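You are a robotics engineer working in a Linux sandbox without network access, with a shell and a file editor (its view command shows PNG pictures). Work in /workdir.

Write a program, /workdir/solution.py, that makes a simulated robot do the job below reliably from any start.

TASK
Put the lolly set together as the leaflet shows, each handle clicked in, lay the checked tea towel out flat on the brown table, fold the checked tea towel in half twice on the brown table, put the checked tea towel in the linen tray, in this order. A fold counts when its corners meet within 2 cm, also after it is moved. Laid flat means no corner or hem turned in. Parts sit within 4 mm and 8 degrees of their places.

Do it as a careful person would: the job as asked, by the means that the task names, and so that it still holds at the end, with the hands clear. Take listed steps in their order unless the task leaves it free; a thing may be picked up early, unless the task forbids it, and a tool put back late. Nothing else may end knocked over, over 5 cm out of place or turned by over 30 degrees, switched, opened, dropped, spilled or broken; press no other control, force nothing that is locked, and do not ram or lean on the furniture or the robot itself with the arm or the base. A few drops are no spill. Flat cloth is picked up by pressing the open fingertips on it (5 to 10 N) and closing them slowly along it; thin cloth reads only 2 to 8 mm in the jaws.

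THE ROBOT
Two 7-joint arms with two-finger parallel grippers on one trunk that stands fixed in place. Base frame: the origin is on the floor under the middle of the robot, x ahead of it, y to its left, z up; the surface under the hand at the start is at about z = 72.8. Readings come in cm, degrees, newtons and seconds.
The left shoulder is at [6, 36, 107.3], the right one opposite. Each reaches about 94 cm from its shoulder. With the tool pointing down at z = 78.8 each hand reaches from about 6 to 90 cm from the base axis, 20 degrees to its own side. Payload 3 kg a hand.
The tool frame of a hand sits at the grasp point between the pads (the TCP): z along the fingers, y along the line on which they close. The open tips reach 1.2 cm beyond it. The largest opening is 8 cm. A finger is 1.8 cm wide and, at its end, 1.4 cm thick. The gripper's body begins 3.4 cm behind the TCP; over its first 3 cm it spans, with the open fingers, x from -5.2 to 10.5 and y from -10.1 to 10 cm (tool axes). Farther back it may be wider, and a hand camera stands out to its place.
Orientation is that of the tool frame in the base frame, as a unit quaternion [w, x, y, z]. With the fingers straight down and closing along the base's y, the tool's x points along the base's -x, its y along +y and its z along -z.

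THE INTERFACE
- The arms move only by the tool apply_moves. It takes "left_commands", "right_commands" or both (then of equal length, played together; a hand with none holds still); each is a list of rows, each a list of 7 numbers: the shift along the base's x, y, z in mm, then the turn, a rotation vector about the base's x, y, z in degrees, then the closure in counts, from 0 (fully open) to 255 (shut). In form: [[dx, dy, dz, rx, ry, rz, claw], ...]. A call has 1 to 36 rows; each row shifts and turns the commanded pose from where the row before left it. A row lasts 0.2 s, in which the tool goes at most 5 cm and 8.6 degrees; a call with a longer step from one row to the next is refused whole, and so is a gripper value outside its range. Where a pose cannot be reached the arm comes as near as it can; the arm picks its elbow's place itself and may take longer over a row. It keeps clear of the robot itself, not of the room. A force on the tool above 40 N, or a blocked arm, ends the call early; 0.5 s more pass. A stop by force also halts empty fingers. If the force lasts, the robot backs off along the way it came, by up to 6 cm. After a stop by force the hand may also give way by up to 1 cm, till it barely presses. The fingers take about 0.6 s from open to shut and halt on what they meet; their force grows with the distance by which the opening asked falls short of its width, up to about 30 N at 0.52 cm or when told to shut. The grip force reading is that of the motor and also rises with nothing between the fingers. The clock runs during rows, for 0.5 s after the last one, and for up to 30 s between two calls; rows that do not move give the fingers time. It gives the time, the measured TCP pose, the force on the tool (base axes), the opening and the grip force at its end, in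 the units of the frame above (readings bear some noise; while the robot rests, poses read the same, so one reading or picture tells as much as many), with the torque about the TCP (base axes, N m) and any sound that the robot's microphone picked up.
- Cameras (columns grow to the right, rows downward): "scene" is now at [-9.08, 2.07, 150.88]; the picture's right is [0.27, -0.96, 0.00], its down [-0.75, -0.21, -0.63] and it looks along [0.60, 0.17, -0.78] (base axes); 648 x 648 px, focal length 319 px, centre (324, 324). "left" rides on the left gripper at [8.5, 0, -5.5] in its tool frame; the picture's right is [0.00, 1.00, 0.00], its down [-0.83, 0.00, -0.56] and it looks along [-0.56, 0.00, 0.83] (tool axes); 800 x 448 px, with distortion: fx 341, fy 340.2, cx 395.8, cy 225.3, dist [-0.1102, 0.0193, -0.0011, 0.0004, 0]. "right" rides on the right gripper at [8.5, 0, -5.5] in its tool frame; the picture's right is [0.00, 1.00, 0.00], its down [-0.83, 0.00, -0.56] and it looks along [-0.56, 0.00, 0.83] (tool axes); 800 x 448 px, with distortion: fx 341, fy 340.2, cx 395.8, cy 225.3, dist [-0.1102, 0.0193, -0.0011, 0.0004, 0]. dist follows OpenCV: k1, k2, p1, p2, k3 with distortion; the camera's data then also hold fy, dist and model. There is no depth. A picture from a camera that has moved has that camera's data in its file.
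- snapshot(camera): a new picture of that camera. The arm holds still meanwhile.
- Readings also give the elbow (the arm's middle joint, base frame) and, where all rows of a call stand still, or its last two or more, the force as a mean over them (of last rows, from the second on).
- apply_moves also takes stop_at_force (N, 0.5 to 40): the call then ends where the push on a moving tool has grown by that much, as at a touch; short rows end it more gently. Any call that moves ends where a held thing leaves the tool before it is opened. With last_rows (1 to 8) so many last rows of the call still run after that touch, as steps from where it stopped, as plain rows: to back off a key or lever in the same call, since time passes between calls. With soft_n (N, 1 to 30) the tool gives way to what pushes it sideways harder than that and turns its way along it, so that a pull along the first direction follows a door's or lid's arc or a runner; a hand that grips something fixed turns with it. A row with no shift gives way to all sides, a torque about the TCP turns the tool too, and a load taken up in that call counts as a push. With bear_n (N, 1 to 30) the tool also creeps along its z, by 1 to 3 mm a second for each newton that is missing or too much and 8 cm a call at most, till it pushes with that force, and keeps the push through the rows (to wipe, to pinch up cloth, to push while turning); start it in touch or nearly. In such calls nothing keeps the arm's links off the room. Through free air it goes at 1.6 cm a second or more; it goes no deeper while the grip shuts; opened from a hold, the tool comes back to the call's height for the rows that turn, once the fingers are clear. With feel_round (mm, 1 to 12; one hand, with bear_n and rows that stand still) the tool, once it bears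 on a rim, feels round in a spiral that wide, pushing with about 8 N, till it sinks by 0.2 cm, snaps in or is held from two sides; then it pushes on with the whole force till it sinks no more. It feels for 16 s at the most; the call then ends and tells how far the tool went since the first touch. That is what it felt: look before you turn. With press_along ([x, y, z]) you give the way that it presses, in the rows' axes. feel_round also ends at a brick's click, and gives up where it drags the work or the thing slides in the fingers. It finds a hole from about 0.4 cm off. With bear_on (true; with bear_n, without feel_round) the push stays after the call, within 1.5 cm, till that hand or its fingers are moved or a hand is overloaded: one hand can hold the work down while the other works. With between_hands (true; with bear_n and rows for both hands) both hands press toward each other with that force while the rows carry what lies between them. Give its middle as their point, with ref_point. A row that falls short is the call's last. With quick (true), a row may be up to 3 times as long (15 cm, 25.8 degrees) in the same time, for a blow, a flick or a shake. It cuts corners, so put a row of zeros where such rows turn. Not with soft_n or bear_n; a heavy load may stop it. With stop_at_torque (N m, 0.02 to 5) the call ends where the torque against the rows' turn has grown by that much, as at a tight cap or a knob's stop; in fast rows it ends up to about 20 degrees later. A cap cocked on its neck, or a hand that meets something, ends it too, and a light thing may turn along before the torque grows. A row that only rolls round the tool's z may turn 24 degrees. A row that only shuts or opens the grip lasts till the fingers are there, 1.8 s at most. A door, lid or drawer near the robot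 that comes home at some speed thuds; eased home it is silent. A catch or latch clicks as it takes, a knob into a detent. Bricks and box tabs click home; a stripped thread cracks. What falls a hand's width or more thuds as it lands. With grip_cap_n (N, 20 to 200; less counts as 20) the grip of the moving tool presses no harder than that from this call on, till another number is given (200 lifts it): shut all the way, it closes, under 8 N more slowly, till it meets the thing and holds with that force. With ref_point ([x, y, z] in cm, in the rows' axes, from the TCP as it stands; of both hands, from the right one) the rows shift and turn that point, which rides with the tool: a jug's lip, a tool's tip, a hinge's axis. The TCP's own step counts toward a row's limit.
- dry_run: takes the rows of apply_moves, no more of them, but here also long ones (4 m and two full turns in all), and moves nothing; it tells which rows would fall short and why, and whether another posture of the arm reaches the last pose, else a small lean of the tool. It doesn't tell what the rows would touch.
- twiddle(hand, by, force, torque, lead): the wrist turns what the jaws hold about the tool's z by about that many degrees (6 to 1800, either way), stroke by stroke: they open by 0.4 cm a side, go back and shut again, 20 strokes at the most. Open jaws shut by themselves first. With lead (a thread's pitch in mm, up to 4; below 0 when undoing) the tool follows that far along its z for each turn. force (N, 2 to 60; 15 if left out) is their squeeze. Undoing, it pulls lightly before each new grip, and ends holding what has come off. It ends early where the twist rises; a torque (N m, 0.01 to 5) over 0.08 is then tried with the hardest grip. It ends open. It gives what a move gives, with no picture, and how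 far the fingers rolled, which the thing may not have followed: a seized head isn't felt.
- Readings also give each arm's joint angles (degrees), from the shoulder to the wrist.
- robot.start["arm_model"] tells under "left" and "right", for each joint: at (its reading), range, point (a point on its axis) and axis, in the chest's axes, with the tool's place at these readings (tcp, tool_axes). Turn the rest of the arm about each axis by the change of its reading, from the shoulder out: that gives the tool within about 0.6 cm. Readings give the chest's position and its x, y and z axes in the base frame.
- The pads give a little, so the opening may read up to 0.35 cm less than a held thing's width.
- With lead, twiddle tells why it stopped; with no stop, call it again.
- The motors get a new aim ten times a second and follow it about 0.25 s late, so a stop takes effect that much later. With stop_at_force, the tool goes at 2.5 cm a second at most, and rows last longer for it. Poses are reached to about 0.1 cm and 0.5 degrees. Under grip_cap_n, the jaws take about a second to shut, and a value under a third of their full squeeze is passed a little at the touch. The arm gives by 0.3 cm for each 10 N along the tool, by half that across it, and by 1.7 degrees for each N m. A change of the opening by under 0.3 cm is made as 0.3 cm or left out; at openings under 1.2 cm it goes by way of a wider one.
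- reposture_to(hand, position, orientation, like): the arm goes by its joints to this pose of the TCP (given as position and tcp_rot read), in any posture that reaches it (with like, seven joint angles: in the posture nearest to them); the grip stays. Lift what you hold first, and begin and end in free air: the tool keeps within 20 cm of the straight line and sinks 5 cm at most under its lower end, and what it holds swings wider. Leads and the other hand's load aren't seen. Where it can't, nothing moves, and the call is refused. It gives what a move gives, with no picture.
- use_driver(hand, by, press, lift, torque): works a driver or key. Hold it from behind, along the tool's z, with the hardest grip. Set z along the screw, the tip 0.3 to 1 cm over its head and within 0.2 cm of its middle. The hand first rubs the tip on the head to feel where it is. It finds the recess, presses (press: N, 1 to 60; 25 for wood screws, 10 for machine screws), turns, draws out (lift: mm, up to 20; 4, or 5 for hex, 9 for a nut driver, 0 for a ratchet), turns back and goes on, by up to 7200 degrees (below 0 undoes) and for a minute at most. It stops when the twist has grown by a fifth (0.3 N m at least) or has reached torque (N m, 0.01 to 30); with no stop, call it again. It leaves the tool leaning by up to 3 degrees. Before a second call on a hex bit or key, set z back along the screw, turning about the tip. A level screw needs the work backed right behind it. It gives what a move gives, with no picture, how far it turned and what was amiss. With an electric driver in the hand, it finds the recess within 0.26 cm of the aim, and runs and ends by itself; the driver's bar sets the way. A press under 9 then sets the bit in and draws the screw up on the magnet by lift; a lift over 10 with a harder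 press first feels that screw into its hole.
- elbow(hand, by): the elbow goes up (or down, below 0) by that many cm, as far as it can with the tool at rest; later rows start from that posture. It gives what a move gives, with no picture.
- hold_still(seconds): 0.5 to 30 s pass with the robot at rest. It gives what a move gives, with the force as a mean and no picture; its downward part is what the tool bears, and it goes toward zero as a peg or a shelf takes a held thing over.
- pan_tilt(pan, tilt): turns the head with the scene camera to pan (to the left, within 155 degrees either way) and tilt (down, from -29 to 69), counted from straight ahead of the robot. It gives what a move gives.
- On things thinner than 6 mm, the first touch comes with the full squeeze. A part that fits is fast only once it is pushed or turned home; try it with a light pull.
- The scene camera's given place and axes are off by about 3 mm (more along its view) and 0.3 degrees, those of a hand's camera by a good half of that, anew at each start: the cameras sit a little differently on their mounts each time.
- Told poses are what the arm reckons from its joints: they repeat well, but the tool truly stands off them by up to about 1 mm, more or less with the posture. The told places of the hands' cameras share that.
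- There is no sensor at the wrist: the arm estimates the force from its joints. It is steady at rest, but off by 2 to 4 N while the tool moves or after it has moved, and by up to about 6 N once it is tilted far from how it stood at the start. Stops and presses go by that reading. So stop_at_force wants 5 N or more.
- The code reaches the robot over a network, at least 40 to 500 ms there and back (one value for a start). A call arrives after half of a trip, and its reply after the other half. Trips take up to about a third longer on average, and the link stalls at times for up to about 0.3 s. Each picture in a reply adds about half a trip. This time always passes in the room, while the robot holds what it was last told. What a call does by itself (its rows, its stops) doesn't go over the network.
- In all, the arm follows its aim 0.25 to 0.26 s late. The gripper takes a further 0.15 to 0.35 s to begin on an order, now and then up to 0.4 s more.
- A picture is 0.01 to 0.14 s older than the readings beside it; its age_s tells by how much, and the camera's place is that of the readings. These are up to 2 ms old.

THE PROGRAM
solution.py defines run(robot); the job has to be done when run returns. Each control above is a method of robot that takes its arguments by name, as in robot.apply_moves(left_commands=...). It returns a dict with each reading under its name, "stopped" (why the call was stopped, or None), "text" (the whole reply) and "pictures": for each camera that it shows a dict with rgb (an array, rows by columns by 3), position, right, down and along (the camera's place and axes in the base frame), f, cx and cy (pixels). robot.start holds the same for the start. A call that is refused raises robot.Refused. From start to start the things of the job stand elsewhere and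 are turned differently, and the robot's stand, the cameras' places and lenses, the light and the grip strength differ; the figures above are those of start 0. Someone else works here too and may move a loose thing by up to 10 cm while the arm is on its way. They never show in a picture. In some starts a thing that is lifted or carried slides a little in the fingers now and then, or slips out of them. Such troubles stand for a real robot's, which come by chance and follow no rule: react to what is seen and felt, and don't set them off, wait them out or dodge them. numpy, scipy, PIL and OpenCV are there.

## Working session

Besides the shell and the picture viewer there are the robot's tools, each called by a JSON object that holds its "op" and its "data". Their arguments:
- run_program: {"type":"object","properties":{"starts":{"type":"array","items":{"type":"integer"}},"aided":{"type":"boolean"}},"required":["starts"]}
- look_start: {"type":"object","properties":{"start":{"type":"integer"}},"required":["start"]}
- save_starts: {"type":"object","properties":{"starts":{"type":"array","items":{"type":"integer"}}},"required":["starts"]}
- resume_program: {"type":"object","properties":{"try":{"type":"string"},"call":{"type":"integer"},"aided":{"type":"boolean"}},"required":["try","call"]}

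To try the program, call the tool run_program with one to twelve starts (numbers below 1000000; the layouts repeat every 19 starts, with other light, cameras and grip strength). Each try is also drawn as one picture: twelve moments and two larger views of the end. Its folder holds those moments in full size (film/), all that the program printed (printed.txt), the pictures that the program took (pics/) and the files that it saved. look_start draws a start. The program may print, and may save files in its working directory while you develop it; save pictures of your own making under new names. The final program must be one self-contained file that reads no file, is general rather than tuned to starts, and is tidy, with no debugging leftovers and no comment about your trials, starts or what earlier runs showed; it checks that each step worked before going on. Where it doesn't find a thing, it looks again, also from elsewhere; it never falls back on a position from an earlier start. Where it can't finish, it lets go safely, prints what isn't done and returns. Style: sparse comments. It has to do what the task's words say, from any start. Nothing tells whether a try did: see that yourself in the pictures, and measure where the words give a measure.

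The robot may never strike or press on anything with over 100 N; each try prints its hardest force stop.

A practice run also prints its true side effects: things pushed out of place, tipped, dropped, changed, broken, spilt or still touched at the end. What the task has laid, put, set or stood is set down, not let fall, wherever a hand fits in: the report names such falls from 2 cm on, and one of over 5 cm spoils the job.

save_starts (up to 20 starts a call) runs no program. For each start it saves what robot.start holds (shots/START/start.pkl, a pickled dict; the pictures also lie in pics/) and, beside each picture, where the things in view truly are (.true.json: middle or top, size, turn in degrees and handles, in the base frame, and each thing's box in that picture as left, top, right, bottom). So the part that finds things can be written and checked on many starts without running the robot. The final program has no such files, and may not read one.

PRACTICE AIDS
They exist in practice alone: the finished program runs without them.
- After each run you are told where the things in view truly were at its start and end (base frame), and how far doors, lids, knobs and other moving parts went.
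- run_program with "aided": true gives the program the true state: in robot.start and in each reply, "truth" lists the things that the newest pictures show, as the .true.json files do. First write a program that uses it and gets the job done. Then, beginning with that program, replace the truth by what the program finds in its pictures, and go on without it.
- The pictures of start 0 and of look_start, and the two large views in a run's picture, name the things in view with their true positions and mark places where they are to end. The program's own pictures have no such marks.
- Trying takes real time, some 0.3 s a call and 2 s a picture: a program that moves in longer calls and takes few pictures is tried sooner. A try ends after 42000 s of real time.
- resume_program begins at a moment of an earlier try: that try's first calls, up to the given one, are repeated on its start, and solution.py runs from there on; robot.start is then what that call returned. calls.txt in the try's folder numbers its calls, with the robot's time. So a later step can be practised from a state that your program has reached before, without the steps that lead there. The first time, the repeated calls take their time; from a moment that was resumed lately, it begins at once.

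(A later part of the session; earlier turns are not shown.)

```bash
cd /workdir; python3 dev/sm.py 123 | sed -E 's/ (h|s|t)[0-9]+//g' | cut -c1-330
```

```text
start106 1108r c530 [1.0 -.1 1.9 1.7 .4 8.5 3.3 8.6] I c564 [.6 .2 .3 .1 .3 .2 .7 .0] c596 FOLD1[.2 .8 -.2 .2 .6] 3.1 1.2 c646 PACKET[18.8 18.6 26.4 3.1] 2.7 c669 FOLD2 2.5 c710 PACKET[18.8 18.5 26.3 .7] 2.6 c721 SUCCESS 2.5 3186r
   
start107 1164r c553 [.5 -.0 .4 -.2 .1 8.9 .9 10.0] I c589 [.5 .2 .2 -.0 .1 .4 .3 .3] c623 FOLD1[.1 .9 -.1 .4 .4] 1.0 1.9 c673 PACKET[18.4 18.0 26.3 1.4] 2.1 c694 FOLD2 2.7 c732 PACKET[18.2 18.2 26.0 1.8] 2.0 c742 SUCCESS 2.0 3403r
   
start108 860r c457 [-.0 -.1 1.9 .5 1.8 9.0 1.8 8.5] I c496 [.2 .3 .1 .5 2.6 .3 1.3 1.2] c505 !T does not come to lie flat 2060r
    c578 [-.1 .3 .2 .3 .3 9.5 .3 9.0] I c613 [.2 .4 .2 .2 .6 .1 .7 .5] c646 FOLD1[.1 1.0 .1 .3 .4] 1.1 0.7 c696 PACKET[18.7 18.8 26.3 2.2] 2.2 c718 FOLD2 2.5 c760 PACKET[18.6 18.7 26.4 2.0] 2.0 c771 SUCCESS 2.0 3668r
   
start109 974r c566 !a corner of T stays tucked in 2461r
    c667 [.2 .3 1.4 .5 .3 8.4 .1 7.8] I c702 [.0 .2 .4 .2 .0 .4 .5 .5] c733 FOLD1[-.1 .6 -.3 .4 .3] 0.7 0.9 c784 PACKET[18.4 18.3 26.3 1.8] 1.1 c805 FOLD2 1.0 c844 PACKET[18.4 18.4 26.2 1.8] 0.8 c854 SUCCESS 0.9 4229r
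   
start110 1027r c503 [.5 .0 .7 .7 .2 9.7 .2 7.9] I c540 [.3 .3 .0 .3 .0 .1 .1 .4] c575 FOLD1[-.0 .9 .1 .3 .3] 0.9 0.8 c629 PACKET[18.4 18.2 26.3 1.8] 1.5 c650 FOLD2 2.7 c688 PACKET[18.2 18.4 26.4 1.8] 1.6 c700 SUCCESS 1.7 3099r
   
start118 811r c456 [.2 .2 .3 -.1 .1 7.6 .2 11.7] I c491 [.4 .4 .3 .1 .8 .1 .3 .1] c527 FOLD1[.0 .7 .1 .5 .3] 0.6 0.6 c578 PACKET[18.3 18.2 26.3 2.0] 0.9 c601 FOLD2 1.1 c638 PACKET[18.2 18.0 26.2 1.8] 0.8 c649 SUCCESS 0.7 3027r
   
start119 300r c108 !the mould does not go into its place 300r
    c220 !a move was stopped: stopped in row 554r
    c244 !a handle has to be put down where th 592r
    c314 !a handle has to be put down where th 737r
    c317 !a move was stopped: stopped in row 743r
    c367 !no handle is within reach 867r
    c380 !no handle is within reach 895r
    c395 !no handle is within reach 917r
    c409 !no handle is within reach 937r
    c423 !no handle is within reach 958r
    c437 !no handle is within reach 981r
    c451 !no handle is within reach 1003r
    c465 !no handle is within reach 1022r
    c479 !no handle is within reach 1042r
    c493 !no handle is within reach 1062r
    c507 !no handle is within reach 1083r
    c521 !no handle is within reach 1104r
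    c535 !no handle is within reach 1126r
    c549 !no handle is within reach 1147r
    c563 !no handle is within reach 1168r
    c577 !no handle is within reach 1187r
    c591 !no handle is within reach 1209r
    c605 !no handle is within reach 1230r
    c619 !no handle is within reach 1251r
   
start120 594r c279 !a funnel is not where it was 629r
    c497 [-.1 .2 .2 .5 .7 8.7 .1 7.8] I c534 [.1 .4 .2 -.0 .2 .2 .0 .7] c567 FOLD1[-.1 .9 -.1 .3 .5] 0.7 1.0 c618 PACKET[18.8 18.6 26.3 1.0] 1.3 c642 FOLD2 1.6 c683 PACKET[18.6 18.4 25.9 1.0] 1.6 c694 SUCCESS 1.4 3158r
   
start121 1009r c462 [.4 .1 .2 1.0 .5 7.6 .3 8.6] I c495 [.5 .2 .1 .0 .3 .8 .4 .7] c527 FOLD1[.1 .3 -.1 .3 .4] 1.1 0.6 c578 PACKET[18.5 18.3 26.4 .4] 1.4 c600 FOLD2 1.9 c639 PACKET[18.4 18.4 26.4 .6] 1.4 c651 SUCCESS 1.3 3111r
   
start124 879r SHORT c487 [.1 .1 .6 .3 3.8 8.7 3.7 8.4] I MISSED c512 [.1 .4 .6 .3 5.0 9.0 3.5 8.9] c521 !T does not come to lie flat 2079r
    c625 [.2 2.1 .7 .1 .1 10.6 1.5 9.9] I c663 [.3 .1 .1 .3 .0 .6 .2 .1] c695 FOLD1[-.3 .5 -.1 .7 .3] 0.5 1.3 c744 !a hand did not get to its goal 3602r
    c888 [.2 .5 .6 .1 .4 9.5 .7 9.4] I c924 [.3 .3 .0 .1 .3 .5 .1 .5] c956 FOLD1[-.3 1.3 -.1 1.3 .2] 1.8 1.0 c1005 !a hand did not get to its goal 5362r
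   
start48 1026r c544 [.4 .2 .6 .5 .3 10.0 .3 11.9] I c580 [.2 .3 .2 .0 .6 .3 .1 .4] c612 FOLD1[.2 .8 .1 .1 .5] 0.8 0.9 c667 PACKET[19.0 18.8 26.5 .8] 1.8 c689 FOLD2 1.7 c724 !a move was stopped: stopped in row 3634r
    c760 !the right hand gets no hold of T 3915r
    c789 !the right hand gets no hold of T 4189r
    c921 [.1 .3 .5 1.1 .5 11.4 1.1 9.5] I c958 [-.0 1.2 -.1 .4 .2 .2 .1 .3] c967 !T does not come to lie flat 5571r
   
start92 514r c253 !a handle has to be put down where th 532r
    c318 !a handle has to be put down where th 652r
    c566 [.1 .2 .4 1.4 .2 9.3 1.9 13.1] I c601 [.2 .2 .4 .3 .1 .1 .5 .3] c637 FOLD1[-.1 1.3 -.5 .2 .8] 1.2 1.5 c678 !a corner of T is not where it should 2877r
    c708 !the left hand gets no hold of T 3187r
    c728 !T is not in the right hand 3322r
    c840 [.3 -.1 .4 3.1 .2 7.2 .3 5.1] I c873 [.5 .1 .2 .3 .3 .1 .0 .1] c909 FOLD1[-.4 2.0 1.4 .1 1.4] 4.0 1.8 c910 !the first fold is askew 4497r
    c951 !the left hand gets no hold of T 4885r
    c1080 [.1 .7 .3 1.2 .4 9.1 .5 7.0] I c1115 [.3 .2 .2 .7 .0 .5 .1 .2]
```

```bash
cd /workdir && grep -vE "posture|high |travel" runs/123_start119/log.txt | cut -c1-170 | tail -n +20 | awk 'NR<=62'
```

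```text
[61 120.8s 177r]   home [ 0.02 -0.03 -0.03] [-0.4  0.2  1.4] stopped in r
[63 124.3s 182r] fill 1 cost 0.45
[63 124.3s 182r]   pick right [ 53.51 -17.16  75.85] [0.  0.  1.7] [0. 0. 1.] 2.0
[66 133.6s 189r]   pick look 1.0 [-0.04 -0.06 -0.01]
[68 138.1s 193r]   pick look 0.99 [-0.03 -0.07 -0.02]
[70 142.0s 195r]   closed right 1.95 2.0 [0.2 0.3 0.6]
[71 143.4s 198r]   meet right 0.47 [ 54.   -10.     6.25] rim 21 [0.  1.3 4.5] [-0. -1.  0.]
[83 162.6s 223r]   watch right 0.86 [ 0.04 -0.03  0.03] [ 0.19 -1.28 -0.43]
[86 168.0s 228r]   closed left 2.01 2.0 [-0.3  0.2  0.3]
[88 171.5s 234r]   meet left 0.31 [ 52.   -18.     5.02] rim 19 [0.  0.  7.2] [ 0.  0. -1.]
[95 184.2s 250r]   watch left 0.87 [ 0.01  0.06 -0.09] [ 0.13  1.93 -1.24]
[98 189.9s 256r]   closed right 2.64 2.7 [-0.7 -0.1  1. ]
[102 201.2s 270r]   watch right 0.82 [-0.23 -0.02  0.03] [-0.2   3.91  0.49]
[102 201.2s 270r]   stand 0.98 [-0.05  0.03  0.  ] 0.19
[104 203.0s 273r]   watch right 0.86 [0.01 0.   0.03] [-0.11 -0.21 -0.47]
[104 203.0s 273r]   stand 0.91 [0.01 0.   0.  ] 0.06
[107 207.4s 277r]   in [0.08 0.01 3.64] [-0.2  0.6  0.8] True
[108 224.7s 300r]   felt [-0.31  0.37  3.23] the right tool went since the first touch: [-0.41, 0.32, -0.42]
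[108 224.7s 300r] TROUBLE the mould does not go into its place
[114 237.2s 315r]   put down right [ 49.81 -13.96  79.48] [ 49.82 -13.95  79.91] [ 0.06 -0.01 -1.  ]
[128 258.1s 333r] stock [0] s[ 66.3 -15.5]0 b[ 62.1 -36. ]0 f[ 41.6 -22. ]180 h[ 72.7 -35.1]106 h[ 65.  -52.1]106 h[ 48.6 -29.3]106 m[ 51.3 -14.4]0 m[ 43.7 -45. ]180 72.2
[128 258.1s 333r]   lean 0 2.13
[128 258.1s 334r] fill 1 cost 0.1
[128 258.1s 334r]   pick right [ 51.27 -14.36  75.8 ] [0.  0.  7.2] [ 0.  0. -1.] 2.7
[130 268.5s 342r]   pick look 0.98 [ 0.12 -0.13  0.01]
[132 272.9s 345r]   pick look 0.92 [ 0.1 -0.1  0. ]
[134 276.8s 348r]   closed right 2.64 2.7 [-0.3  1.   0.9]
[135 278.1s 351r]   meet right 0.1 [ 54.   -12.     7.15] rim 21 [ 0.   -0.96  2.45] [0.   0.87 0.5 ]
[141 290.7s 368r]   watch right 0.88 [ 0.09 -0.04 -0.13] [-0.44  0.98 -1.05]
[144 296.4s 373r]   closed left 2.01 2.0 [ 2.4 -0.6 -0.1]
[146 300.1s 379r]   meet left 0.0 [ 54.   -12.     7.17] rim 21 [0.  0.  7.2] [ 0.  0. -1.]
[150 304.5s 387r]   watch left 0.89 [ 0.11  0.01 -0.04] [0.36 1.17 0.33]
[153 310.0s 393r]   closed right 2.64 2.7 [-0.1 -0.1  0.4]
[157 320.5s 407r]   watch right 0.96 [ 0.25 -0.03  0.13] [ 0.42 -3.25  0.47]
[157 320.5s 407r]   stand 0.93 [-0.06 -0.09  0.  ] 0.07
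[159 322.2s 409r]   watch right 0.95 [ 0.09  0.01 -0.02] [ 0.2  -0.72  0.35]
[159 322.2s 409r]   stand 0.97 [ 0.01 -0.    0.  ] 0.02
[161 326.2s 413r]   in [0.   0.06 0.41] [ 0.4  1.5 -0.1] False
[163 329.8s 417r]   home [ 0.04 -0.02  0.04] [0.  0.7 2.3] stopped in r
[165 333.3s 421r] fill 2 cost 0.6
[165 333.3s 421r]   pick right [ 43.75 -44.95  75.85] [0.  0.  1.7] [0. 0. 1.] 2.0
[168 339.2s 426r]   pick look 0.93 [ 0.2  -0.08 -0.01]
[170 343.8s 429r]   pick look 0.85 [ 0.21 -0.08 -0.05]
[172 348.1s 432r]   closed right 1.95 2.0 [-0.8  1.3  1.3]
[173 349.5s 435r]   meet right 0.42 [ 52.   -12.     6.24] rim 18 [0.  1.3 4.5] [-0. -1.  0.]
[179 362.3s 452r]   watch right 0.86 [ 0.12  0.01 -0.04] [ 0.08 -0.95 -1.06]
[182 367.9s 458r]   closed left 2.01 2.0 [ 2.1  0.6 -0.1]
[184 371.3s 463r]   meet left 0.27 [ 52.   -20.     5.47] rim 20 [0.  0.  7.2] [ 0.  0. -1.]
[188 379.6s 475r]   watch left 0.9 [ 0.    0.05 -0.07] [-0.03  1.43 -0.82]
[191 385.4s 481r]   closed right 2.64 2.7 [0.4 1.9 0.2]
[195 396.9s 496r]   watch right 0.98 [ 0.13 -0.03 -0.  ] [-0.91 -1.63 -0.35]
[195 396.9s 496r]   stand 0.95 [-0.03  0.05  0.  ] 0.11
[197 398.7s 498r]   watch right 0.98 [ 0.01 -0.01 -0.01] [-0.04  0.04  0.01]
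[197 398.7s 498r]   stand 0.93 [-0.01 -0.01  0.  ] 0.06
[199 402.7s 504r]   in [0.02 0.01 0.36] [-0.7  1.  -0.1] False
[201 406.6s 508r]   home [0.03 0.03 0.01] [0.1 1.4 0.4] stopped in r
[203 410.1s 514r] fill 3 cost 0.0
[203 410.1s 514r]   pick right [ 64.95 -52.1   73.84] [-0.6  0.   7.1] [1. 0. 0.] 2.2
[205 416.1s 518r]   pick look 0.98 [ 0.12 -0.05  0.01]
[207 420.5s 522r]   pick look 0.94 [ 0.1  -0.06  0.02]
[209 424.4s 524r]   closed right 2.13 2.2 [-1.4  1.  -0.1]
[210 425.7s 527r]   meet right 0.0 [ 54.  -20.    9.1] rim 25 [ 0.   -0.27  2.07] [0.   0.91 0.42]
```

```bash
cd /workdir && grep -vE "posture|high |travel|pick look|stand 0" runs/123_start119/log.txt | awk '{n=substr($1,2)+0} n>=210 && n<=382' | cut -c1-210
```

```text
[210 425.7s 527r]   meet right 0.0 [ 54.  -20.    9.1] rim 25 [ 0.   -0.27  2.07] [0.   0.91 0.42]
[214 435.6s 538r]   watch right 0.78 [-0.04  0.    0.03] [ 0.2   0.38 -0.31]
[217 441.1s 542r]   closed left 0.3 0.3 [ 0.3 -1.7  0.7]
[219 444.8s 548r]   meet left 0.0 [ 54.   -12.     9.11] rim 20 [0.  0.  6.8] [ 0.  0. -1.]
[220 450.4s 554r] TROUBLE a move was stopped: stopped in row 17 (left hand): the held thing left the tool; the commanded pose is now the measured one
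[236 475.0s 572r] stock [2, 1, 0] s[ 66.4 -15.6]0 b[ 62.1 -36. ]0 f[ 41.6 -22. ]180 h[ 48.6 -29.3]106 h[ 60.7 -17. ]106 h[ 72.7 -35.1]106 72.27
[236 475.0s 572r]   lean 2 3.74
[236 475.0s 572r]   lean 1 3.41
[236 475.0s 572r]   lean 0 2.94
[236 475.0s 576r]   pick left [ 48.63 -29.3   73.8 ] [-0.59  0.    5.17] [0.97 0.   0.26] 4.64
[243 497.1s 590r]   closed left 4.71 4.64 [ 0.2 -0.4  0.8]
[244 498.4s 592r] TROUBLE a handle has to be put down where there is more room
[250 511.4s 607r]   put down left [ 48.97 -14.09  74.2 ] [ 48.99 -14.12  74.18] [ 0.02 -0.   -1.  ]
[263 532.5s 624r] stock [2, 1, 0] s[ 66.3 -15.6]0 b[ 62.1 -36. ]0 f[ 41.6 -22. ]180 h[ 60.6 -17. ]106 h[ 50.  -14.1]106 h[ 72.8 -35.1]106 72.27
[263 532.5s 624r]   lean 2 3.41
[263 532.5s 624r]   lean 1 3.75
[263 532.5s 624r]   lean 0 3.25
[263 532.5s 626r] fill 3 cost 0.06
[263 532.5s 626r]   pick right [ 50.03 -14.07  73.84] [-0.6  0.   7.1] [1. 0. 0.] 2.2
[271 551.0s 638r]   closed right 2.13 2.2 [-0.1  0.4  1.7]
[272 552.3s 640r]   meet right 0.0 [ 52.   -24.     6.89] rim 24 [ 0.   -0.27  2.07] [0.   0.91 0.42]
[281 569.8s 658r]   watch right 0.78 [ 0.07  0.05 -0.15] [ 0.61  0.76 -0.03]
[284 575.3s 663r]   closed left 0.3 0.3 [1.8 1.3 1. ]
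[286 579.0s 670r]   meet left 0.0 [ 50.   -16.     6.87] rim 18 [0.  0.  6.8] [ 0.  0. -1.]
[290 585.4s 680r]   watch left 0.88 [-0.03  0.01  0.06] [ 0.01  0.59 -0.12]
[293 591.1s 686r]   closed right 0.9 0.9 [0.4 0.4 0.7]
[298 604.8s 702r]   watch right 0.81 [-0.1  -0.01  0.08] [ 0.05 -0.13 -0.06]
[300 606.7s 705r]   watch right 0.75 [-0.04 -0.    0.05] [-0.01  1.31  0.05]
[302 611.4s 709r]   in [ 0.04 -0.03  0.37] [-1.2  1.   0.2] False
[303 615.7s 714r]   home [ 0.15  0.09 -0.15] [-1.   1.4  2.6] heard: snap 
[305 619.0s 723r]   pick right [ 72.79 -35.13  73.82] [-0.59  0.    5.17] [0.97 0.   0.26] 4.64
[313 638.3s 736r]   closed right 4.71 4.64 [-0.4  1.1  0. ]
[314 639.7s 737r] TROUBLE a handle has to be put down where there is more room
[317 645.4s 743r] TROUBLE a move was stopped: stopped in row 7 (right hand): the held thing left the tool; the commanded pose is now the measured one
[331 665.7s 759r] stock [3, 2, 1, 0] s[ 66.4 -15.6]0 b[ 62.  -35.9]0 f[ 41.6 -22. ]180 h[ 66.7 -35.2]111 h[ 60.6 -17. ]106 72.27
[331 665.7s 759r]   lean 3 1.97
[331 665.7s 759r]   lean 2 3.79
[331 665.7s 759r]   lean 1 4.07
[331 665.7s 760r] fill 4 cost 0.59
[331 665.7s 760r]   pick right [ 66.73 -35.21  74.85] [0.   0.59 7.02] [-0.   -0.97  0.26] 0.9
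[337 680.2s 770r]   closed right 0.9 0.9 [-0.7  0.3 -0.5]
[338 681.6s 774r]   meet right 0.0 [ 52.   -24.     7.81] rim 21 [ 0.   -0.27  2.07] [0.   0.91 0.42]
[342 693.1s 789r]   watch right 0.72 [-0.04 -0.1   0.03] [ 0.1   2.97 -0.36]
[345 699.8s 795r]   closed left 0.3 0.3 [-1.7  0.9  0.5]
[347 703.5s 803r]   meet left 0.0 [ 52.   -20.     8.61] rim 20 [0.  0.  6.8] [ 0.  0. -1.]
[353 715.5s 823r]   watch left 0.7 [ 0.11 -0.05 -0.03] [ 0.2   0.27 -0.18]
[356 722.1s 830r]   closed right 0.9 0.9 [-1.3  0.3  0.3]
[360 733.0s 844r]   watch right 0.77 [ 0.18 -0.06  0.09] [-0.05 -1.13 -0.08]
[362 734.8s 847r]   watch right 0.75 [ 0.03  0.01 -0.04] [ 0.14 -1.87 -0.09]
[364 739.6s 851r]   in [ 0.04 -0.07  0.36] [-0.3  1.   0.1] False
[365 744.1s 858r]   home [ 0.15 -0.06 -0.07] [-1.   0.4  1.8] heard: snap 
[367 747.4s 867r] TROUBLE no handle is within reach
[380 770.7s 887r] stock [4, 3, 2, 1, 0] s[ 66.4 -15.6]0 b[ 62. -36.]0 f[ 41.6 -22. ]180 h[ 60.6 -17. ]106 72.27
[380 770.7s 887r]   lean 4 1.49
[380 770.7s 887r]   lean 3 1.77
[380 770.7s 888r]   lean 2 3.46
[380 770.7s 895r] TROUBLE no handle is within reach
```

```bash
cd /workdir && grep -v "#D$" src/22_lolly.py
```

```text
# ---------------------------------------------------------------- the lolly set

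class Assembly:
    """The right hand picks each part, the left holds it while the right takes it anew, the right sets it in."""

    def __init__(self, room):
        self.room, self.rig = room, room.rig
        self.misses, self.put_aside, self.pressed = [], [], set()

    def run(self):
        troubled = False
        for _ in range(24):
            try:
                if troubled:
                    self.recover()
                troubled, pictures = False, self.survey()
                if self.straighten(pictures):
                    continue
                if len(self.room.seated) == len(SEATS) and not self.make_room():
                    return
                for index in range(len(SEATS)):
                    if index not in self.room.seated:
                        self.fill(index)
            except Failure as trouble:
                troubled = True
        raise Failure("the lolly set is not complete")

    def seat(self, index):
        return self.room.stand.pose @ SEATS[index][1]

    def survey(self):
        room = self.room
        pictures = room.look_at("right", self.misses[-1][:3, 3], 30, (60, -60)) if self.misses else []
        for across, distance, yaws in ((-31, 50, (45, 0, -45)), (-8, 46, (60, 15)), (-45, 42, (20, -25)), (-31, 40, (75, -70))):
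            pictures += room.look_at("right", apply(room.table.pose, [24, across, 0]), distance, yaws)
            if not room.felt:
                room.feel_table(pictures)
            self.take_stock(pictures)
            if room.stand and len(room.loose) + len(room.seated) == len(SEATS):
                break
        if room.stand is None:
            raise Failure("the lolly stand was not found")
        return pictures

    def take_stock(self, pictures):
        room = self.room
        if room.stand and fit(room.stand, [(p, hiders(p, room.things())) for p in pictures], (0.6, 0.6, 0, 0, 0, 3)) < 0.6:
            room.stand = None
        room.block, room.loose, room.seated = None, [], {}
        room.stand = room.stand or find(STAND, pictures, room.table, room.things())
        if room.stand is None:
            return
        room.stand.pose[2, 3] = room.z
        room.block = find(BLOCK, pictures, room.table, room.things())
        expected = [Thing(shape, self.seat(k)) for k, (shape, _) in enumerate(SEATS)]
        for index in reversed(range(len(SEATS))):
            if coverage(expected[index], pictures, room.things()) > 0.55:
                room.seated[index] = expected[index]
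        for index in reversed(range(len(SEATS))):
            part = None if index in room.seated else find(SEATS[index][0], pictures, room.table, room.things())
            if part:
                room.loose.append(part)

    def straighten(self, pictures):
        """Sets a part right that leans in its place or has not been pressed home; tells whether there was one."""
        room, rig = self.room, self.rig
        for index, part in room.seated.items():
            if part.shape is HANDLE or part.shape is MOULD and index + 3 not in room.seated:
                seen = Thing(part.shape, part.pose)
                fit(seen, [(p, hiders(p, room.things(part))) for p in pictures], (0, 0, 0, 5, 8, 0),
                    frame(at_height(part.middle, room.z + 4), part.pose[:3, :3]), (8, 5, 3))
                grasp = SETTINGS[part.shape][0]
                setting = self.setting_pose(index, grasp.pose, grasp.width + 1.6)
                loose = part.shape is HANDLE and index not in self.pressed
                if setting and (loose or gap(seen.pose, part.pose)[1] > 5.5):
                    rig.asked["right"] = grasp.width + (3.6 if part.shape is HANDLE else 2.2)
                    room.travel({"right": shifted(setting[0], 6 * Z)}, {"right": setting[1]})
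                    if rig.probe("right", shifted(setting[0], 0.3 * Z), 0.5, 8):
                        raise Failure(f"the fingers met something on the way to a {part.shape.name}")
                    rig.clicked = False
                    rig.grip("right", grasp.opening)
                    self.close_on("right", part, grasp)
                    if loose:
                        self.pressed.add(index)
                        with contextlib.suppress(Failure):
                            self.click(index, setting[0])
                    self.let_go("right", 1.0)
                    return True
        return False

    def make_room(self):
        """Slides the finished set aside if it stands where the towel is to lie; tells whether it did."""
        room, rig, stand = self.room, self.rig, self.room.stand
        load = [stand, *room.seated.values()]
        sheet, lane = Thing(SHEET, room.towel_site(load)), Thing(LANE, room.rim_site(load))
        rim = stand.skin[np.abs(STAND.skin[:, 2] - 1) < 0.45]
        now = min(sheet.distance(rim).min(), lane.distance(rim).min() + 3)
        if now > 9:
            return False
        others = [t for t in room.things() if t not in load]
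        points, moves = skin_of(others), []
        for x, y, turn in itertools.product(range(-30, 21, 2), range(-40, 1, 2), (0, 12, -12, 24, -24)):
            pose = frame(stand.pose[:3, 3] + [x, y, 0], rot(Z, turn) @ stand.pose[:3, :3])
            there = apply(pose @ inverse(stand.pose), rim)
            free = min(sheet.distance(there).min(), lane.distance(there).min() + 3, 12)
            if free > now + 2 and room.rim_distance(there).min() > 2.5:
                cost = np.hypot(x, y) + abs(turn) / 5 - 4 * free
                moves += [(cost, blend(stand.pose, pose, 0.5), pose), (cost + 3, shifted(pose, [-0.2 * x, -0.8 * y, 0]), pose)]
        plans = sorted((plan for g in SHIFTS[STAND] for plan in self.pick_plans("right", stand, [g])), key=lambda plan: plan[0])
        for _, bend, pose in sorted(moves, key=lambda move: move[0]):
            steps = [blend(a, b, share) @ inverse(stand.pose) for a, b in ((stand.pose, bend), (bend, pose))
                     for share in np.linspace(0.2, 1, 5)]
            if min(clearance(others, apply(step, rim)) for step in steps) < min(1.2, clearance(others, rim)):
                continue
            for plan in plans:
                tools = [step @ stand.pose @ plan[3].pose for step in steps]
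                joints, slack = rig.arms["right"].solve(tools + [backed(tools[-1], 9)], plan[4])
                if slack.min() > 6 and all(min(clearance(hand_parts(t, OPEN), points), room.arm_room("right", q, points)) > 0.6
                                           for t, q in zip(tools, joints)):
                    self.take(*plan[1:])
                    hold = room.carried.pop("right")[1]
                    rig.move("right", [shifted(p @ hold, 0.1 * Z) for p in (stand.pose, bend, pose)], speed=0.8, turn=2.0)
                    stand.pose = rig.pose("right") @ inverse(hold)
                    self.reseat()
                    self.let_go("right", 1.4)
                    return True
        return False

    def fill(self, index):
        shape = SEATS[index][0]
        settings = [g for g in SETTINGS[shape] if self.setting_pose(index, g.pose, g.width)]
        if not settings:
            raise Failure(f"the place of a {shape.name} is out of reach")
        relays = [Grasp(r.pose, r.width, r.cost + self.next_grasp(r, settings)[0]) for r in RELAYS[shape]]
        parts = [part for part in self.room.loose if part.shape is shape]
        plans = [plan for part in parts for plan in self.pick_plans("right", part, PICKS[shape], relays)]
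        if min((plan[0] for plan in plans), default=np.inf) > 1.0 + 0.5 * (shape is not HANDLE) + 0.4 * len(self.put_aside):
            shifts = [plan for part in parts for hand in HANDS for plan in self.pick_plans(hand, part, SHIFTS[shape])]
            if not shifts:
                raise Failure(f"no {shape.name} is within reach")
            self.pick(*min(shifts, key=lambda plan: plan[0])[1:])
            raise Failure(f"a {shape.name} has to be put down where there is more room")
        self.pick(*min(plans, key=lambda plan: plan[0])[1:])
        self.hand_over("right", relays)
        self.hand_over("left", settings)
        self.insert(index)
        self.put_aside.clear()

    @staticmethod
    def next_grasp(held, choices):
        """The best grasp for the second hand beside the first, with its cost."""
        best = (np.inf, None)
        for grasp in sorted(choices, key=lambda g: g.cost):
            if grasp.cost >= best[0]:
                break
            cost = grasp.cost + tightness(hand_gap(held.pose, held.width, grasp.pose, grasp.width), 1.0)
            if cost < best[0]:
                best = cost, grasp
        return best

    def pick_plans(self, hand, part, choices, relays=None):
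        room, arm = self.room, self.rig.arms[hand]
        picks = [g for g in choices if (part.pose @ g.pose)[2, 2] < (-0.6 if relays else -0.45)]
        tools = [self.pick_pose(part, g) for g in picks]
        if not picks:
            return []
        joints, slack = arm.solve(tools)
        slack = np.minimum(slack, arm.solve([backed(t, 10) for t in tools], joints)[1])
        points, plans = room.obstacles(part), []
        costs = [g.cost + max(20 - s, 0) / 30 + 0.4 * sum(np.less(gap(tool, miss), (1.5, 20)).all() for miss in self.misses)
                 for g, s, tool in zip(picks, slack, tools)]
        for k in np.argsort(costs):
            if slack[k] < 4 or any(plan[0] <= costs[k] for plan in plans):
                continue
            parts = [p for back in (0, 3, 6, 10) for p in hand_parts(backed(tools[k], back), picks[k].opening)]
            free = min(clearance(parts, points), parts[2].lowest - room.z, room.arm_room(hand, joints[k], points))
            if gap(tools[k], part.pose @ picks[k].pose)[0] > 0.9 or free > 0 and clearance(parts, part.skin) < 0.15:
                continue
            cost = costs[k] + tightness(free, 1.2) + 0.5 * (clearance(parts, room.heap) < 0)
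            if np.isfinite(cost) and relays:
                cost += self.next_grasp(picks[k], relays)[0]
            if np.isfinite(cost):
                plans.append((cost, hand, part, picks[k], joints[k]))
        return plans

    def pick_pose(self, part, grasp):
        tool = part.pose @ grasp.pose
        lowest = min(f.lowest for f in fingers(tool, grasp.opening))
        return shifted(tool, max(0.0, self.room.z + 0.15 - lowest) * Z)

    def take(self, hand, part, grasp, joints):
        room, rig = self.room, self.rig
        rig.asked[hand] = grasp.opening
        self.misses.append(self.pick_pose(part, grasp))
        room.travel({hand: backed(self.pick_pose(part, grasp), 10), OTHER[hand]: room.home(OTHER[hand])}, {hand: joints})
        planned = part.middle
        for back in (2.5, 0.0):
            picture = rig.look(hand)
            share = fit(part, [(picture, hiders(picture, room.things()))],
                        (0.4, 0.4, 0.2, 5, 5, 5) if part.leaning else (0.6, 0.6, 0.03, 0, 0, 6), reaches=(14, 8, 4, 3))
            if share < (0.58 - 0.03 * min(len(self.misses), 5) if back else 0.3) or norm(planned - part.middle) > 0.9:
                raise Failure(f"a {part.shape.name} is not where it was")
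            tool = backed(self.pick_pose(part, grasp), back)
            rig.probe(hand, tool, 0.5, 8)
            if not rig.is_at(hand, tool, 0.4):
                raise Failure(f"the fingers met something on the way to a {part.shape.name}")
        self.close_on(hand, part, grasp)
        self.misses.pop()

    def pick(self, hand, part, grasp, joints):
        room, rig = self.room, self.rig
        self.take(hand, part, grasp, joints)
        room.loose.remove(part)
        if clearance([room.stand], part.skin) < 0.5:
            # The stand's sides are open, and a part may reach under its top.
            points = skin_of(room.solids(hand, rig.pose(hand)))
            away = max((2.5 * heading(a) for a in range(0, 360, 20)), key=lambda by: clearance(room.things(), points + by))
            room.go({hand: shifted(rig.pose(hand), away + 0.1 * Z)}, speed=0.6)
        room.go({hand: shifted(rig.pose(hand), 2 * Z)}, speed=1.0)

    def close_on(self, hand, part, grasp):
        width = self.rig.grip(hand, 0.0)
        if not max(grasp.width - 0.5, 0.05) < width < grasp.span + 0.4:
            self.rig.grip(hand, grasp.opening)
            raise Failure(f"the {hand} hand did not get hold of a {part.shape.name}")
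        self.room.carried[hand] = part.shape, inverse(part.pose) @ self.rig.pose(hand)

    def watch(self, hand, pictures):
        """Finds how the part truly sits in the hand, where it may have slid or turned."""
        room, rig = self.room, self.rig
        shape, hold = room.carried[hand]
        tool = pictures[0].tool
        views = [(p, hiders(p, room.things()) + hand_parts(rig.pose(OTHER[p.camera]), rig.opening(OTHER[p.camera])))
                 for p in pictures]
        fits = []
        for x, z, turn in itertools.product((0, 0.7, -0.7), (0, 0.7, -0.5), (0, 18, -18)):
            part = Thing(shape, tool @ twist([x, 0, z, 0, turn, 0]) @ inverse(hold))
            share = fit(part, views, (0.3, 0.08, 0.3, 1.5, 6, 1.5), tool, (14, 8, 5, 3), shape is MOULD)
            length = sum(match_outline(part, picture, 3, others)[3] for picture, others in views)
            fits.append(((share - 0.15) * length * (1 - np.dot(gap(part.pose @ hold, tool), (1 / 8, 1 / 80))), share, part))
            if fits[0][1] > 0.72:
                break
        _, top, best = max(fits, key=lambda f: f[0])
        if top < 0.4:
            raise Failure(f"the {shape.name} is not to be seen in the {hand} hand")
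        room.carried[hand] = shape, inverse(best.pose) @ tool
        return best

    def meeting(self, giver, shape, holds):
        """A pose of the part, low over the middle of the table, at which both hands reach their holds with ease."""
        room, rig = self.room, self.rig
        spots, _, free = room.free_spots((44, 78), (-26, 24))
        ground = (0.45 * np.maximum(20 - room.run_off(spots), 0) + 0.35 * np.maximum(8 - free, 0) + 0.05 * norm(spots[:, :2] - [56, 0])
                  + 0.05 * norm((spots - rig.place(giver))[:, :2]))
        left, right = holds["left"][:3, 2], holds["right"][:3, 2]
        level = aim((0, 0, 0), -Z, Y)[:3, :3] @ aim((0, 0, 0), right + left + 1e-3, right - left)[:3, :3].T
        body = skin_of([p for h in HANDS for back in (0, 5, 10) for p in hand_parts(backed(holds[h], back), 5.0)])
        body = 1.5 * np.unique(np.round((np.vstack([body, shape.skin]) - shape.middle) / 1.5), axis=0)
        relief, poses, costs = room.relief(), [], []
        for yaw, pitch, roll in itertools.product((0, 20, -20, 40, -40), (0, 18, -18, 36), (0, 15, -15)):
            R = rot(Z, yaw) @ rot(Y, -pitch) @ rot(X, roll) @ level
            low = (body @ R.T)[body @ R[2] < 9]
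            heights = (relief(spots[:, None] + low) - low[:, 2]).max(1)
            here = ground + heights + 0.02 * (abs(yaw) + abs(pitch) + abs(roll))
            for _ in range(5):
                k = here.argmin()
                poses.append(frame(spots[k] + heights[k] * Z - R @ shape.middle, R))
                costs.append(here[k])
                here[norm(spots - spots[k]) < 9] = np.inf
        costs, joints, withdrawn = np.array(costs), {}, {}
        for hand in HANDS:
            tools = [pose @ holds[hand] for pose in poses]
            joints[hand], slack = rig.arms[hand].solve(tools)
            withdrawn[hand], spare = rig.arms[hand].solve([backed(t, 13) for t in tools], joints[hand])
            slack = np.minimum(slack, spare)
            costs += np.where(slack < 8, np.inf, 0.3 * np.maximum(22 - slack, 0))
            costs += 0.01 * np.abs(joints[hand] - rig.joints(hand)).max(1)
        points = room.obstacles()
        for k in np.argsort(costs)[:np.isfinite(costs).sum()]:
            chosen = {h: joints[h][k] for h in HANDS}
            if min(room.room_between(chosen), *(room.arm_room(h, q[h][k], points) for h in HANDS for q in (joints, withdrawn))) > 2:
                return poses[k], chosen
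        raise Failure("the hands find no place to meet")

    def hand_over(self, giver, choices):
        room, rig, taker = self.room, self.rig, OTHER[giver]
        shape, hold = room.carried[giver]
        _, grasp = self.next_grasp(Grasp(hold, rig.opening(giver), 0), choices)
        if grasp is None:
            raise Failure(f"the {shape.name} leaves no room for the {taker} hand")
        pose, joints = self.meeting(giver, shape, {giver: hold, taker: grasp.pose})
        rig.asked[taker] = grasp.opening
        room.travel({giver: pose @ hold, taker: backed(pose @ grasp.pose, 13)}, joints)
        room.go({taker: backed(pose @ grasp.pose, 6)}, speed=2.0)
        part = self.watch(giver, [rig.look(giver), rig.look(taker)])
        tool = part.pose @ grasp.pose
        if hand_gap(rig.pose(giver), rig.opening(giver), tool, grasp.width) < 0.05:
            raise Failure(f"the {shape.name} has slid too far in the {giver} hand")
        room.go({taker: backed(tool, 2)}, speed=2.0, settle=0)
        if rig.probe(taker, tool, 0.5, 8) and not rig.is_at(taker, tool, 0.3):
            raise Failure(f"the {taker} hand met something on the way to the {shape.name}")
        self.close_on(taker, part, grasp)
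        rig.grip(giver, rig.opening(giver) + 2 * JAW_ROOM)
        del room.carried[giver]
        room.go({giver: backed(rig.pose(giver), 13)}, speed=2.5)

    def setting_pose(self, index, hold, width):
        """The easiest tool pose, with its joints, that puts a part held in this way in its seat."""
        room, arm = self.room, self.rig.arms["right"]
        tools = [self.seat(index) @ turn @ hold for turn in symmetries(SEATS[index][0])]
        joints, slack = arm.solve(tools)
        slack = np.minimum(slack, arm.solve([shifted(t, 9 * Z) for t in tools], joints)[1])
        points, costs = room.obstacles(room.seated.get(index)), []
        for tool, q, s in zip(tools, joints, slack):
            free = min(room.hand_room(hand_parts(tool, width + 1.0), points), room.arm_room("right", q, points))
            costs.append(np.inf if s < 3 else tightness(free, 0.8) + max(25 - s, 0) / 20
                         + np.abs(q - self.rig.joints("right")).max() / 600)
        k = int(np.argmin(costs))
        return (tools[k], joints[k]) if np.isfinite(costs[k]) else None

    def follow_stand(self, picture, others):
        room, before = self.room, self.room.stand.pose
        views = [(picture, hiders(picture, room.things() + others))]
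        share = fit(room.stand, views, (0.4, 0.4, 0, 0, 0, 2), reaches=(12, 6, 4, 3))
        if share < 0.45:
            raise Failure("the stand is not where it was")
        self.reseat()

    def reseat(self):
        for index, part in self.room.seated.items():
            part.pose = self.seat(index)

    def insert(self, index):
        room, rig = self.room, self.rig
        shape, hold = room.carried["right"]
        setting = self.setting_pose(index, hold, rig.opening("right"))
        if setting is None:
            raise Failure(f"the {shape.name} cannot be set in as it is held")
        turn = inverse(self.seat(index)) @ setting[0] @ inverse(hold)

        def goal(height):
            return shifted(self.seat(index) @ turn @ room.carried["right"][1], height * Z)

        room.travel({"right": goal(DEPTHS[shape] + 2.2), "left": room.home("left")}, {"right": setting[1]})
        for height in (DEPTHS[shape] + 0.9, DEPTHS[shape] + 0.4):
            picture = rig.look("right")
            self.follow_stand(picture, [self.watch("right", [picture])])
            room.go({"right": goal(height)}, speed=1.0)
        rig.clicked = False
        blocked = rig.probe("right", goal(0.4), 0.5, 8) and not rig.is_at("right", goal(0.4), 0.6)
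        if blocked:
            rig.send({"right": [rig.row("right")] * 2}, bear_n=8, feel_round=5, press_along=[0, 0, -1])
            if rig.place("right")[2] > goal(DEPTHS[shape] - 1.2)[2, 3]:
                raise Failure(f"the {shape.name} does not go into its place")
        if shape is HANDLE:
            self.click(index, self.seat(index) @ turn @ hold)
        elif not rig.probe("right", goal(-1.0), 0.12, 7) or abs(rig.place("right")[2] - goal(0)[2, 3]) > 0.55:
            raise Failure(f"the {shape.name} does not sit in its place")
        self.let_go("right", 1.0)
        room.seated[index] = Thing(shape, self.seat(index))

    def click(self, index, home):
        """Presses a handle home; where it stays cocked in its mould, the fingers let it settle and take it anew."""
        rig = self.rig
        for force in (28, 31, 34):
            if rig.place("right")[2] > home[2, 3] + 0.6 and not rig.clicked:
                rig.send({"right": [rig.row("right")] * 2}, bear_n=force - 4, feel_round=4, press_along=[0, 0, -1])
            if not rig.clicked:
                rig.move("right", shifted(rig.pose("right"), -2.8 * Z), speed=0.12, stop_at_force=force)
            if not rig.clicked:
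                rig.grip("right", rig.opening("right") + 1.2)
                rig.move("right", shifted(home, 0.4 * Z), speed=0.3)
                rig.grip("right", 0.0)
            if rig.clicked:
                return self.pressed.add(index)
        raise Failure("a handle did not click in")

    def let_go(self, hand, by):
        self.rig.grip(hand, min(self.rig.opening(hand) + by, OPEN))
        self.room.carried.pop(hand, None)
        self.room.go({hand: backed(self.rig.pose(hand), 9)}, speed=2.0)

    def put_down(self, hand):
        """Sets the part in a hand on a free place of the table, as nearly at rest as the hold allows."""
        room, rig = self.room, self.rig
        shape, hold = room.carried[hand]
        stances = []
        for rest, turn, share in itertools.product(shape.rests, symmetries(shape), np.linspace(0, 1, 7)):
            tool = rest @ turn @ hold
            tilt = share * angle_between(tool[:3, 2], -Z)
            tool = frame(R=rot(np.cross(tool[:3, 2], -Z), tilt)) @ tool
            part = Thing(shape, tool @ inverse(hold))
            tool = shifted(tool, -at_height(part.middle, part.lowest))
            *tips, body = hand_parts(tool, rig.opening(hand) + 1.0)
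            if min(body.lowest - 0.8, *(tip.lowest + 0.3 for tip in tips)) > 0 and tool[2, 2] < -0.45:
                stances.append((tilt + 20 * tool[2, 2], tool))
        stance = min(stances, key=lambda s: s[0], default=(0, down(TIP * Z)))[1]
        spots, rim, free = room.free_spots((38, 70), (-58, 12))
        worth = np.minimum(free, 13) + 2 * np.minimum(rim, 10) - 0.05 * norm(spots[:, :2] - [52, -25])
        worth -= np.maximum(rig.arms[hand].span(spots) - 70, 0) + np.maximum(rig.arms["right"].span(spots) - 66, 0) / 2
        worth -= sum(np.maximum(6 - norm(spots - spot) / 2, 0) for spot in self.put_aside)
        tools = [frame(spot, rot(Z, yaw)) @ stance for spot in spots[np.argsort(-worth)[:60:4]] for yaw in range(0, 360, 20)]
        joints, slack = rig.arms[hand].solve(tools)
        points = room.obstacles()
        costs = np.array([tightness(clearance(hand_parts(t, OPEN), points), 3.0) for t in tools]) + np.arange(len(tools)) / 200
        for k in np.argsort(costs + np.maximum(25 - slack, 0) / 20 + (np.abs(joints - rig.joints(hand)).max(1) / 120) ** 2):
            if slack[k] > 4 and np.isfinite(costs[k]) and room.arm_room(hand, joints[k], points) > 1:
                room.travel({hand: shifted(tools[k], 3 * Z), OTHER[hand]: room.home(OTHER[hand])}, {hand: joints[k]})
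                rig.probe(hand, shifted(tools[k], -1.0 * Z), 0.3, 6)
                self.put_aside.append(rig.place(hand))
                return self.let_go(hand, 4.0)
        raise Failure(f"there is no room to put the {shape.name} down")

    def recover(self):
        room, rig = self.room, self.rig
        rig.rest()
        holders = [hand for hand in room.carried if rig.opening(hand) > 0.06][:1]
        room.carried = {hand: room.carried[hand] for hand in holders}
        for hand in set(HANDS) - set(holders):
            if rig.asked[hand] == 0:
                rig.grip(hand, rig.opening(hand) + 2 * JAW_ROOM)
            rig.move(hand, backed(rig.pose(hand), 8), speed=2.0)
        for hand in holders:
            if room.hand_room(room.solids(hand, rig.pose(hand)), room.obstacles()) < 1:
                rig.move(hand, shifted(rig.pose(hand), 5 * Z), speed=1.5)
            self.put_down(hand)
        room.park()
        room.find_furniture()


def tightness(room, enough):
    return np.inf if room < 0.12 else 2 * max(1 - room / enough, 0) ** 2
```

```bash
cd /workdir/dev && grep -n "snapshot" ../runs/123_start119/calls.txt | awk -F: '$1>365 && $1<385' | cut -c1-80; cat ../src/20_grasps.py; cat v15.py | head -30
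```

```text
373:373 761.0 s snapshot
375:375 763.9 s snapshot
377:377 766.5 s snapshot
380:380 770.9 s snapshot
# ---------------------------------------------------------------- ways to hold the parts

class Grasp:
    """The tool's pose in a part's frame, the width between the jaws, and how much it is disliked."""

    def __init__(self, pose, width, cost, skew=0.0):
        self.pose, self.width, self.cost = pose, width, cost
        self.span = (width + 1.8 * abs(np.sin(np.radians(skew)))) / np.cos(np.radians(skew))
        self.opening = min(self.span + 2 * JAW_ROOM, OPEN)


def grasps(shape, spot, approach, closing, width, tilts=(0,), cost=0.0, skews=(0,)):
    """All grasps that put the middle of the pads on `spot`, with the camera on either side."""
    found = []
    for tilt, skew, side, turn in itertools.product(tilts, skews, (1, -1), symmetries(shape)):
        jaws = rot(approach, skew) @ closing
        along = rot(jaws, tilt) @ approach
        pose = turn @ backed(aim(spot, along, side * np.cross(jaws, along)), 0.3)
        found.append(Grasp(pose, width, cost + (abs(abs(tilt) - abs(tilts[0])) + abs(skew)) / 100, skew))
    return found


def all_round(shape, spot, closing, width):
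    return [g for tilt in range(0, 360, 20) for g in grasps(shape, spot, rot(closing, tilt) @ Z, closing, width, cost=0.5)]


def symmetries(shape):
    return [frame(R=rot(Z, turn)) for turn in range(0, 360, 20 if shape is FUNNEL else 180)]


FAN = (0, 15, -15, 30, -30)
PICKS = {
    MOULD: (grasps(MOULD, (0, 0, 2.0), Z, X, 2.0, (0, 15, 30, 45))
            + grasps(MOULD, (0, 0, 2.0), Z, Y, 4.0, (0, 15, 30, 45), 0.1)
            + grasps(MOULD, (0, 0, 2.2), X, Y, 4.0, FAN, 0.2)
            + grasps(MOULD, (0, 0, 6.8), X, Y, 4.7, FAN, 0.3)
            + grasps(MOULD, (0, -1.2, 2.6), Y, X, 2.0, FAN, 0.2)
            + grasps(MOULD, (0, 0, 6.9), -Z, X, 2.7, (0, 15, 30))
            + grasps(MOULD, (0, 0, 6.9), -Z, Y, 4.7, (0, 15, 30), 0.1)),
    HANDLE: (grasps(HANDLE, (-0.3, 0, 7.1), X, Y, 2.2, FAN + (45, 58))
             + grasps(HANDLE, (-0.3, 0, 5.25), X, Y, 4.64, FAN + (45, 58), 0.15)
             + grasps(HANDLE, (0, 0, 2.2), X, Y, 1.0, FAN + (40,), 0.5)
             + grasps(HANDLE, (0, -0.3, 7.1), Y, X, 0.9, FAN)),
    FUNNEL: (grasps(FUNNEL, (0, 0, 4.1), Z, X, 4.25, (40, 46))
             + grasps(FUNNEL, (0, 0, 1.0), Z, X, 1.1, (45, 25), 0.4)
             + grasps(FUNNEL, (0, 0, 4.9), Y, X, 4.25, (0, 20, -20, -40), 0.1)),
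}
SHIFTS = {
    MOULD: (PICKS[MOULD] + grasps(MOULD, (0, 0, 1.2), Z, X, 2.0, (0, 20, 40), 0.2, (25, -25))
            + grasps(MOULD, (0, 0, 3.6), X, Z, 7.2, FAN, 0.9)
            + [g for spot, closing, width in (((0, 0, 2.2), Y, 4.0), ((0, 0, 4.6), Y, 4.0), ((0.6, 0, 6.8), Y, 4.7),
                                              ((0, 1.2, 2.2), X, 2.0), ((0, 1.2, 4.6), X, 2.0), ((0, 1.6, 6.8), X, 2.7))
               for g in all_round(MOULD, spot, closing, width)]),
    HANDLE: (PICKS[HANDLE] + grasps(HANDLE, (0, 0, 1.6), X, Y, 1.0, FAN, 0.3, (30, -30))
             + grasps(HANDLE, (-1.75, 0, 5.24), X, Z, 0.3, FAN, 0.8, (0, 25, -25))
             + [g for z, closing, width in ((7.3, X, 0.9), (7.3, Y, 2.2), (5.25, X, 2.66), (5.25, Y, 4.64), (1.8, X, 0.3))
                for g in all_round(HANDLE, (0, 0, z), closing, width)]),
    FUNNEL: PICKS[FUNNEL] + all_round(FUNNEL, (0, 0, 0.9), X, 1.1) + all_round(FUNNEL, (0, 0, 4.9), X, 4.25),
    STAND: (grasps(STAND, (7.5, 0, 3.3), -Z, Y, 7.2, (38, 44, 50, 56, 62))
            + grasps(STAND, (0, 5.9, 2.4), -Z, -X, 2.8, (50, 56, 62), 0.3)[::2]),
}
RELAYS = {
    MOULD: (grasps(MOULD, (0, -1.0, 4.5), Y, X, 2.0, (0, 10, -10))
            + grasps(MOULD, (0, -0.7, 2.6), Y, X, 2.0, (30, 60), 0.1)),
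    HANDLE: (grasps(HANDLE, (0, 0, 2.2), Y, X, 0.3, (25, 10, 50, 70))
             + grasps(HANDLE, (-0.5, 0, 5.1), X, Y, 4.64, (-30, -45), 0.4)),
    FUNNEL: (grasps(FUNNEL, (0, 0, 1.1), Y, X, 1.1, (15, 5, 40, 65))
             + grasps(FUNNEL, (0, -0.2, 4.7), Y, X, 4.25, (45,), 0.4)),
}
SETTINGS = {
    MOULD: grasps(MOULD, (0, 0, 6.9), -Z, X, 2.7) + grasps(MOULD, (0, 0, 6.9), -Z, Y, 4.7, cost=0.4),
    HANDLE: grasps(HANDLE, (0, 0, 6.5), -Z, X, 0.9) + grasps(HANDLE, (0, 0, 6.5), -Z, Y, 2.2, cost=0.4),
    FUNNEL: [g for g in grasps(FUNNEL, (0, 0, 5.0), -Z, X, 4.25, (14,)) if g.pose[2, 0] < 0],
}


def hand_gap(first, first_width, second, second_width):
    """Least room between two hands on one part, each coming and going with its jaws a little open."""
    room = 2.0
    for still, held, moving, width in ((first, first_width, second, second_width),
                                       (second, second_width, first, first_width)):
        points = skin_of(hand_parts(moving, width + 2 * JAW_ROOM))
        room = clearance(hand_parts(still, held), np.vstack([points, points - 1.5 * moving[:3, 2]]), room)
    return room


# v15.py W opening height RUN:call:cam ...
from v14 import *
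ims=[]; W=int(sys.argv[1])
for a in sys.argv[2:]:
    r,n,cam,*x=a.split(':'); r=r.replace('_','_start'); num=by_call(r); room=load_room(r); room.hidden=lambda p:shadow(p,hiders(p),3)
    k=max(k for k in num if k<=int(n) and num[k].split('/')[-1].split('_')[1].startswith(cam)); p=load(num[k]); p.table=room.table
    if x:
        p.opening=float(x[0])
        try:
            o=Outline(room,p,float(x[1]) if x[1:] else .2); p.rgb=p.rgb.copy()
            for q in p.project(o.points): cv2.circle(p.rgb,(int(q[0]),int(q[1])),1,(255,255,0),-1)
            for q in p.project(o.hems): cv2.circle(p.rgb,(int(q[0]),int(q[1])),1,(255,0,0),-1)
        except Failure: pass
    x,y,w,h=eval(os.environ.get('BOX','100,0,597,448')) if p.camera!='scene' else (130,200,400,300)
    im=cv2.resize(p.rgb[y:y+h,x:x+w,::-1],(W,W*3//4),interpolation=cv2.INTER_AREA)
    cv2.putText(im,r.split('start')[1]+' %d'%k+p.camera[0],(4,14),0,.45,(0,255,255)); ims.append(im)
tile(ims,int(os.environ.get('COLS',3)))
```

```bash
cd /workdir/dev && python3 v15.py 560 123_119:373:r 123_119:375:r 123_119:377:r
```

```text
(no output)
```

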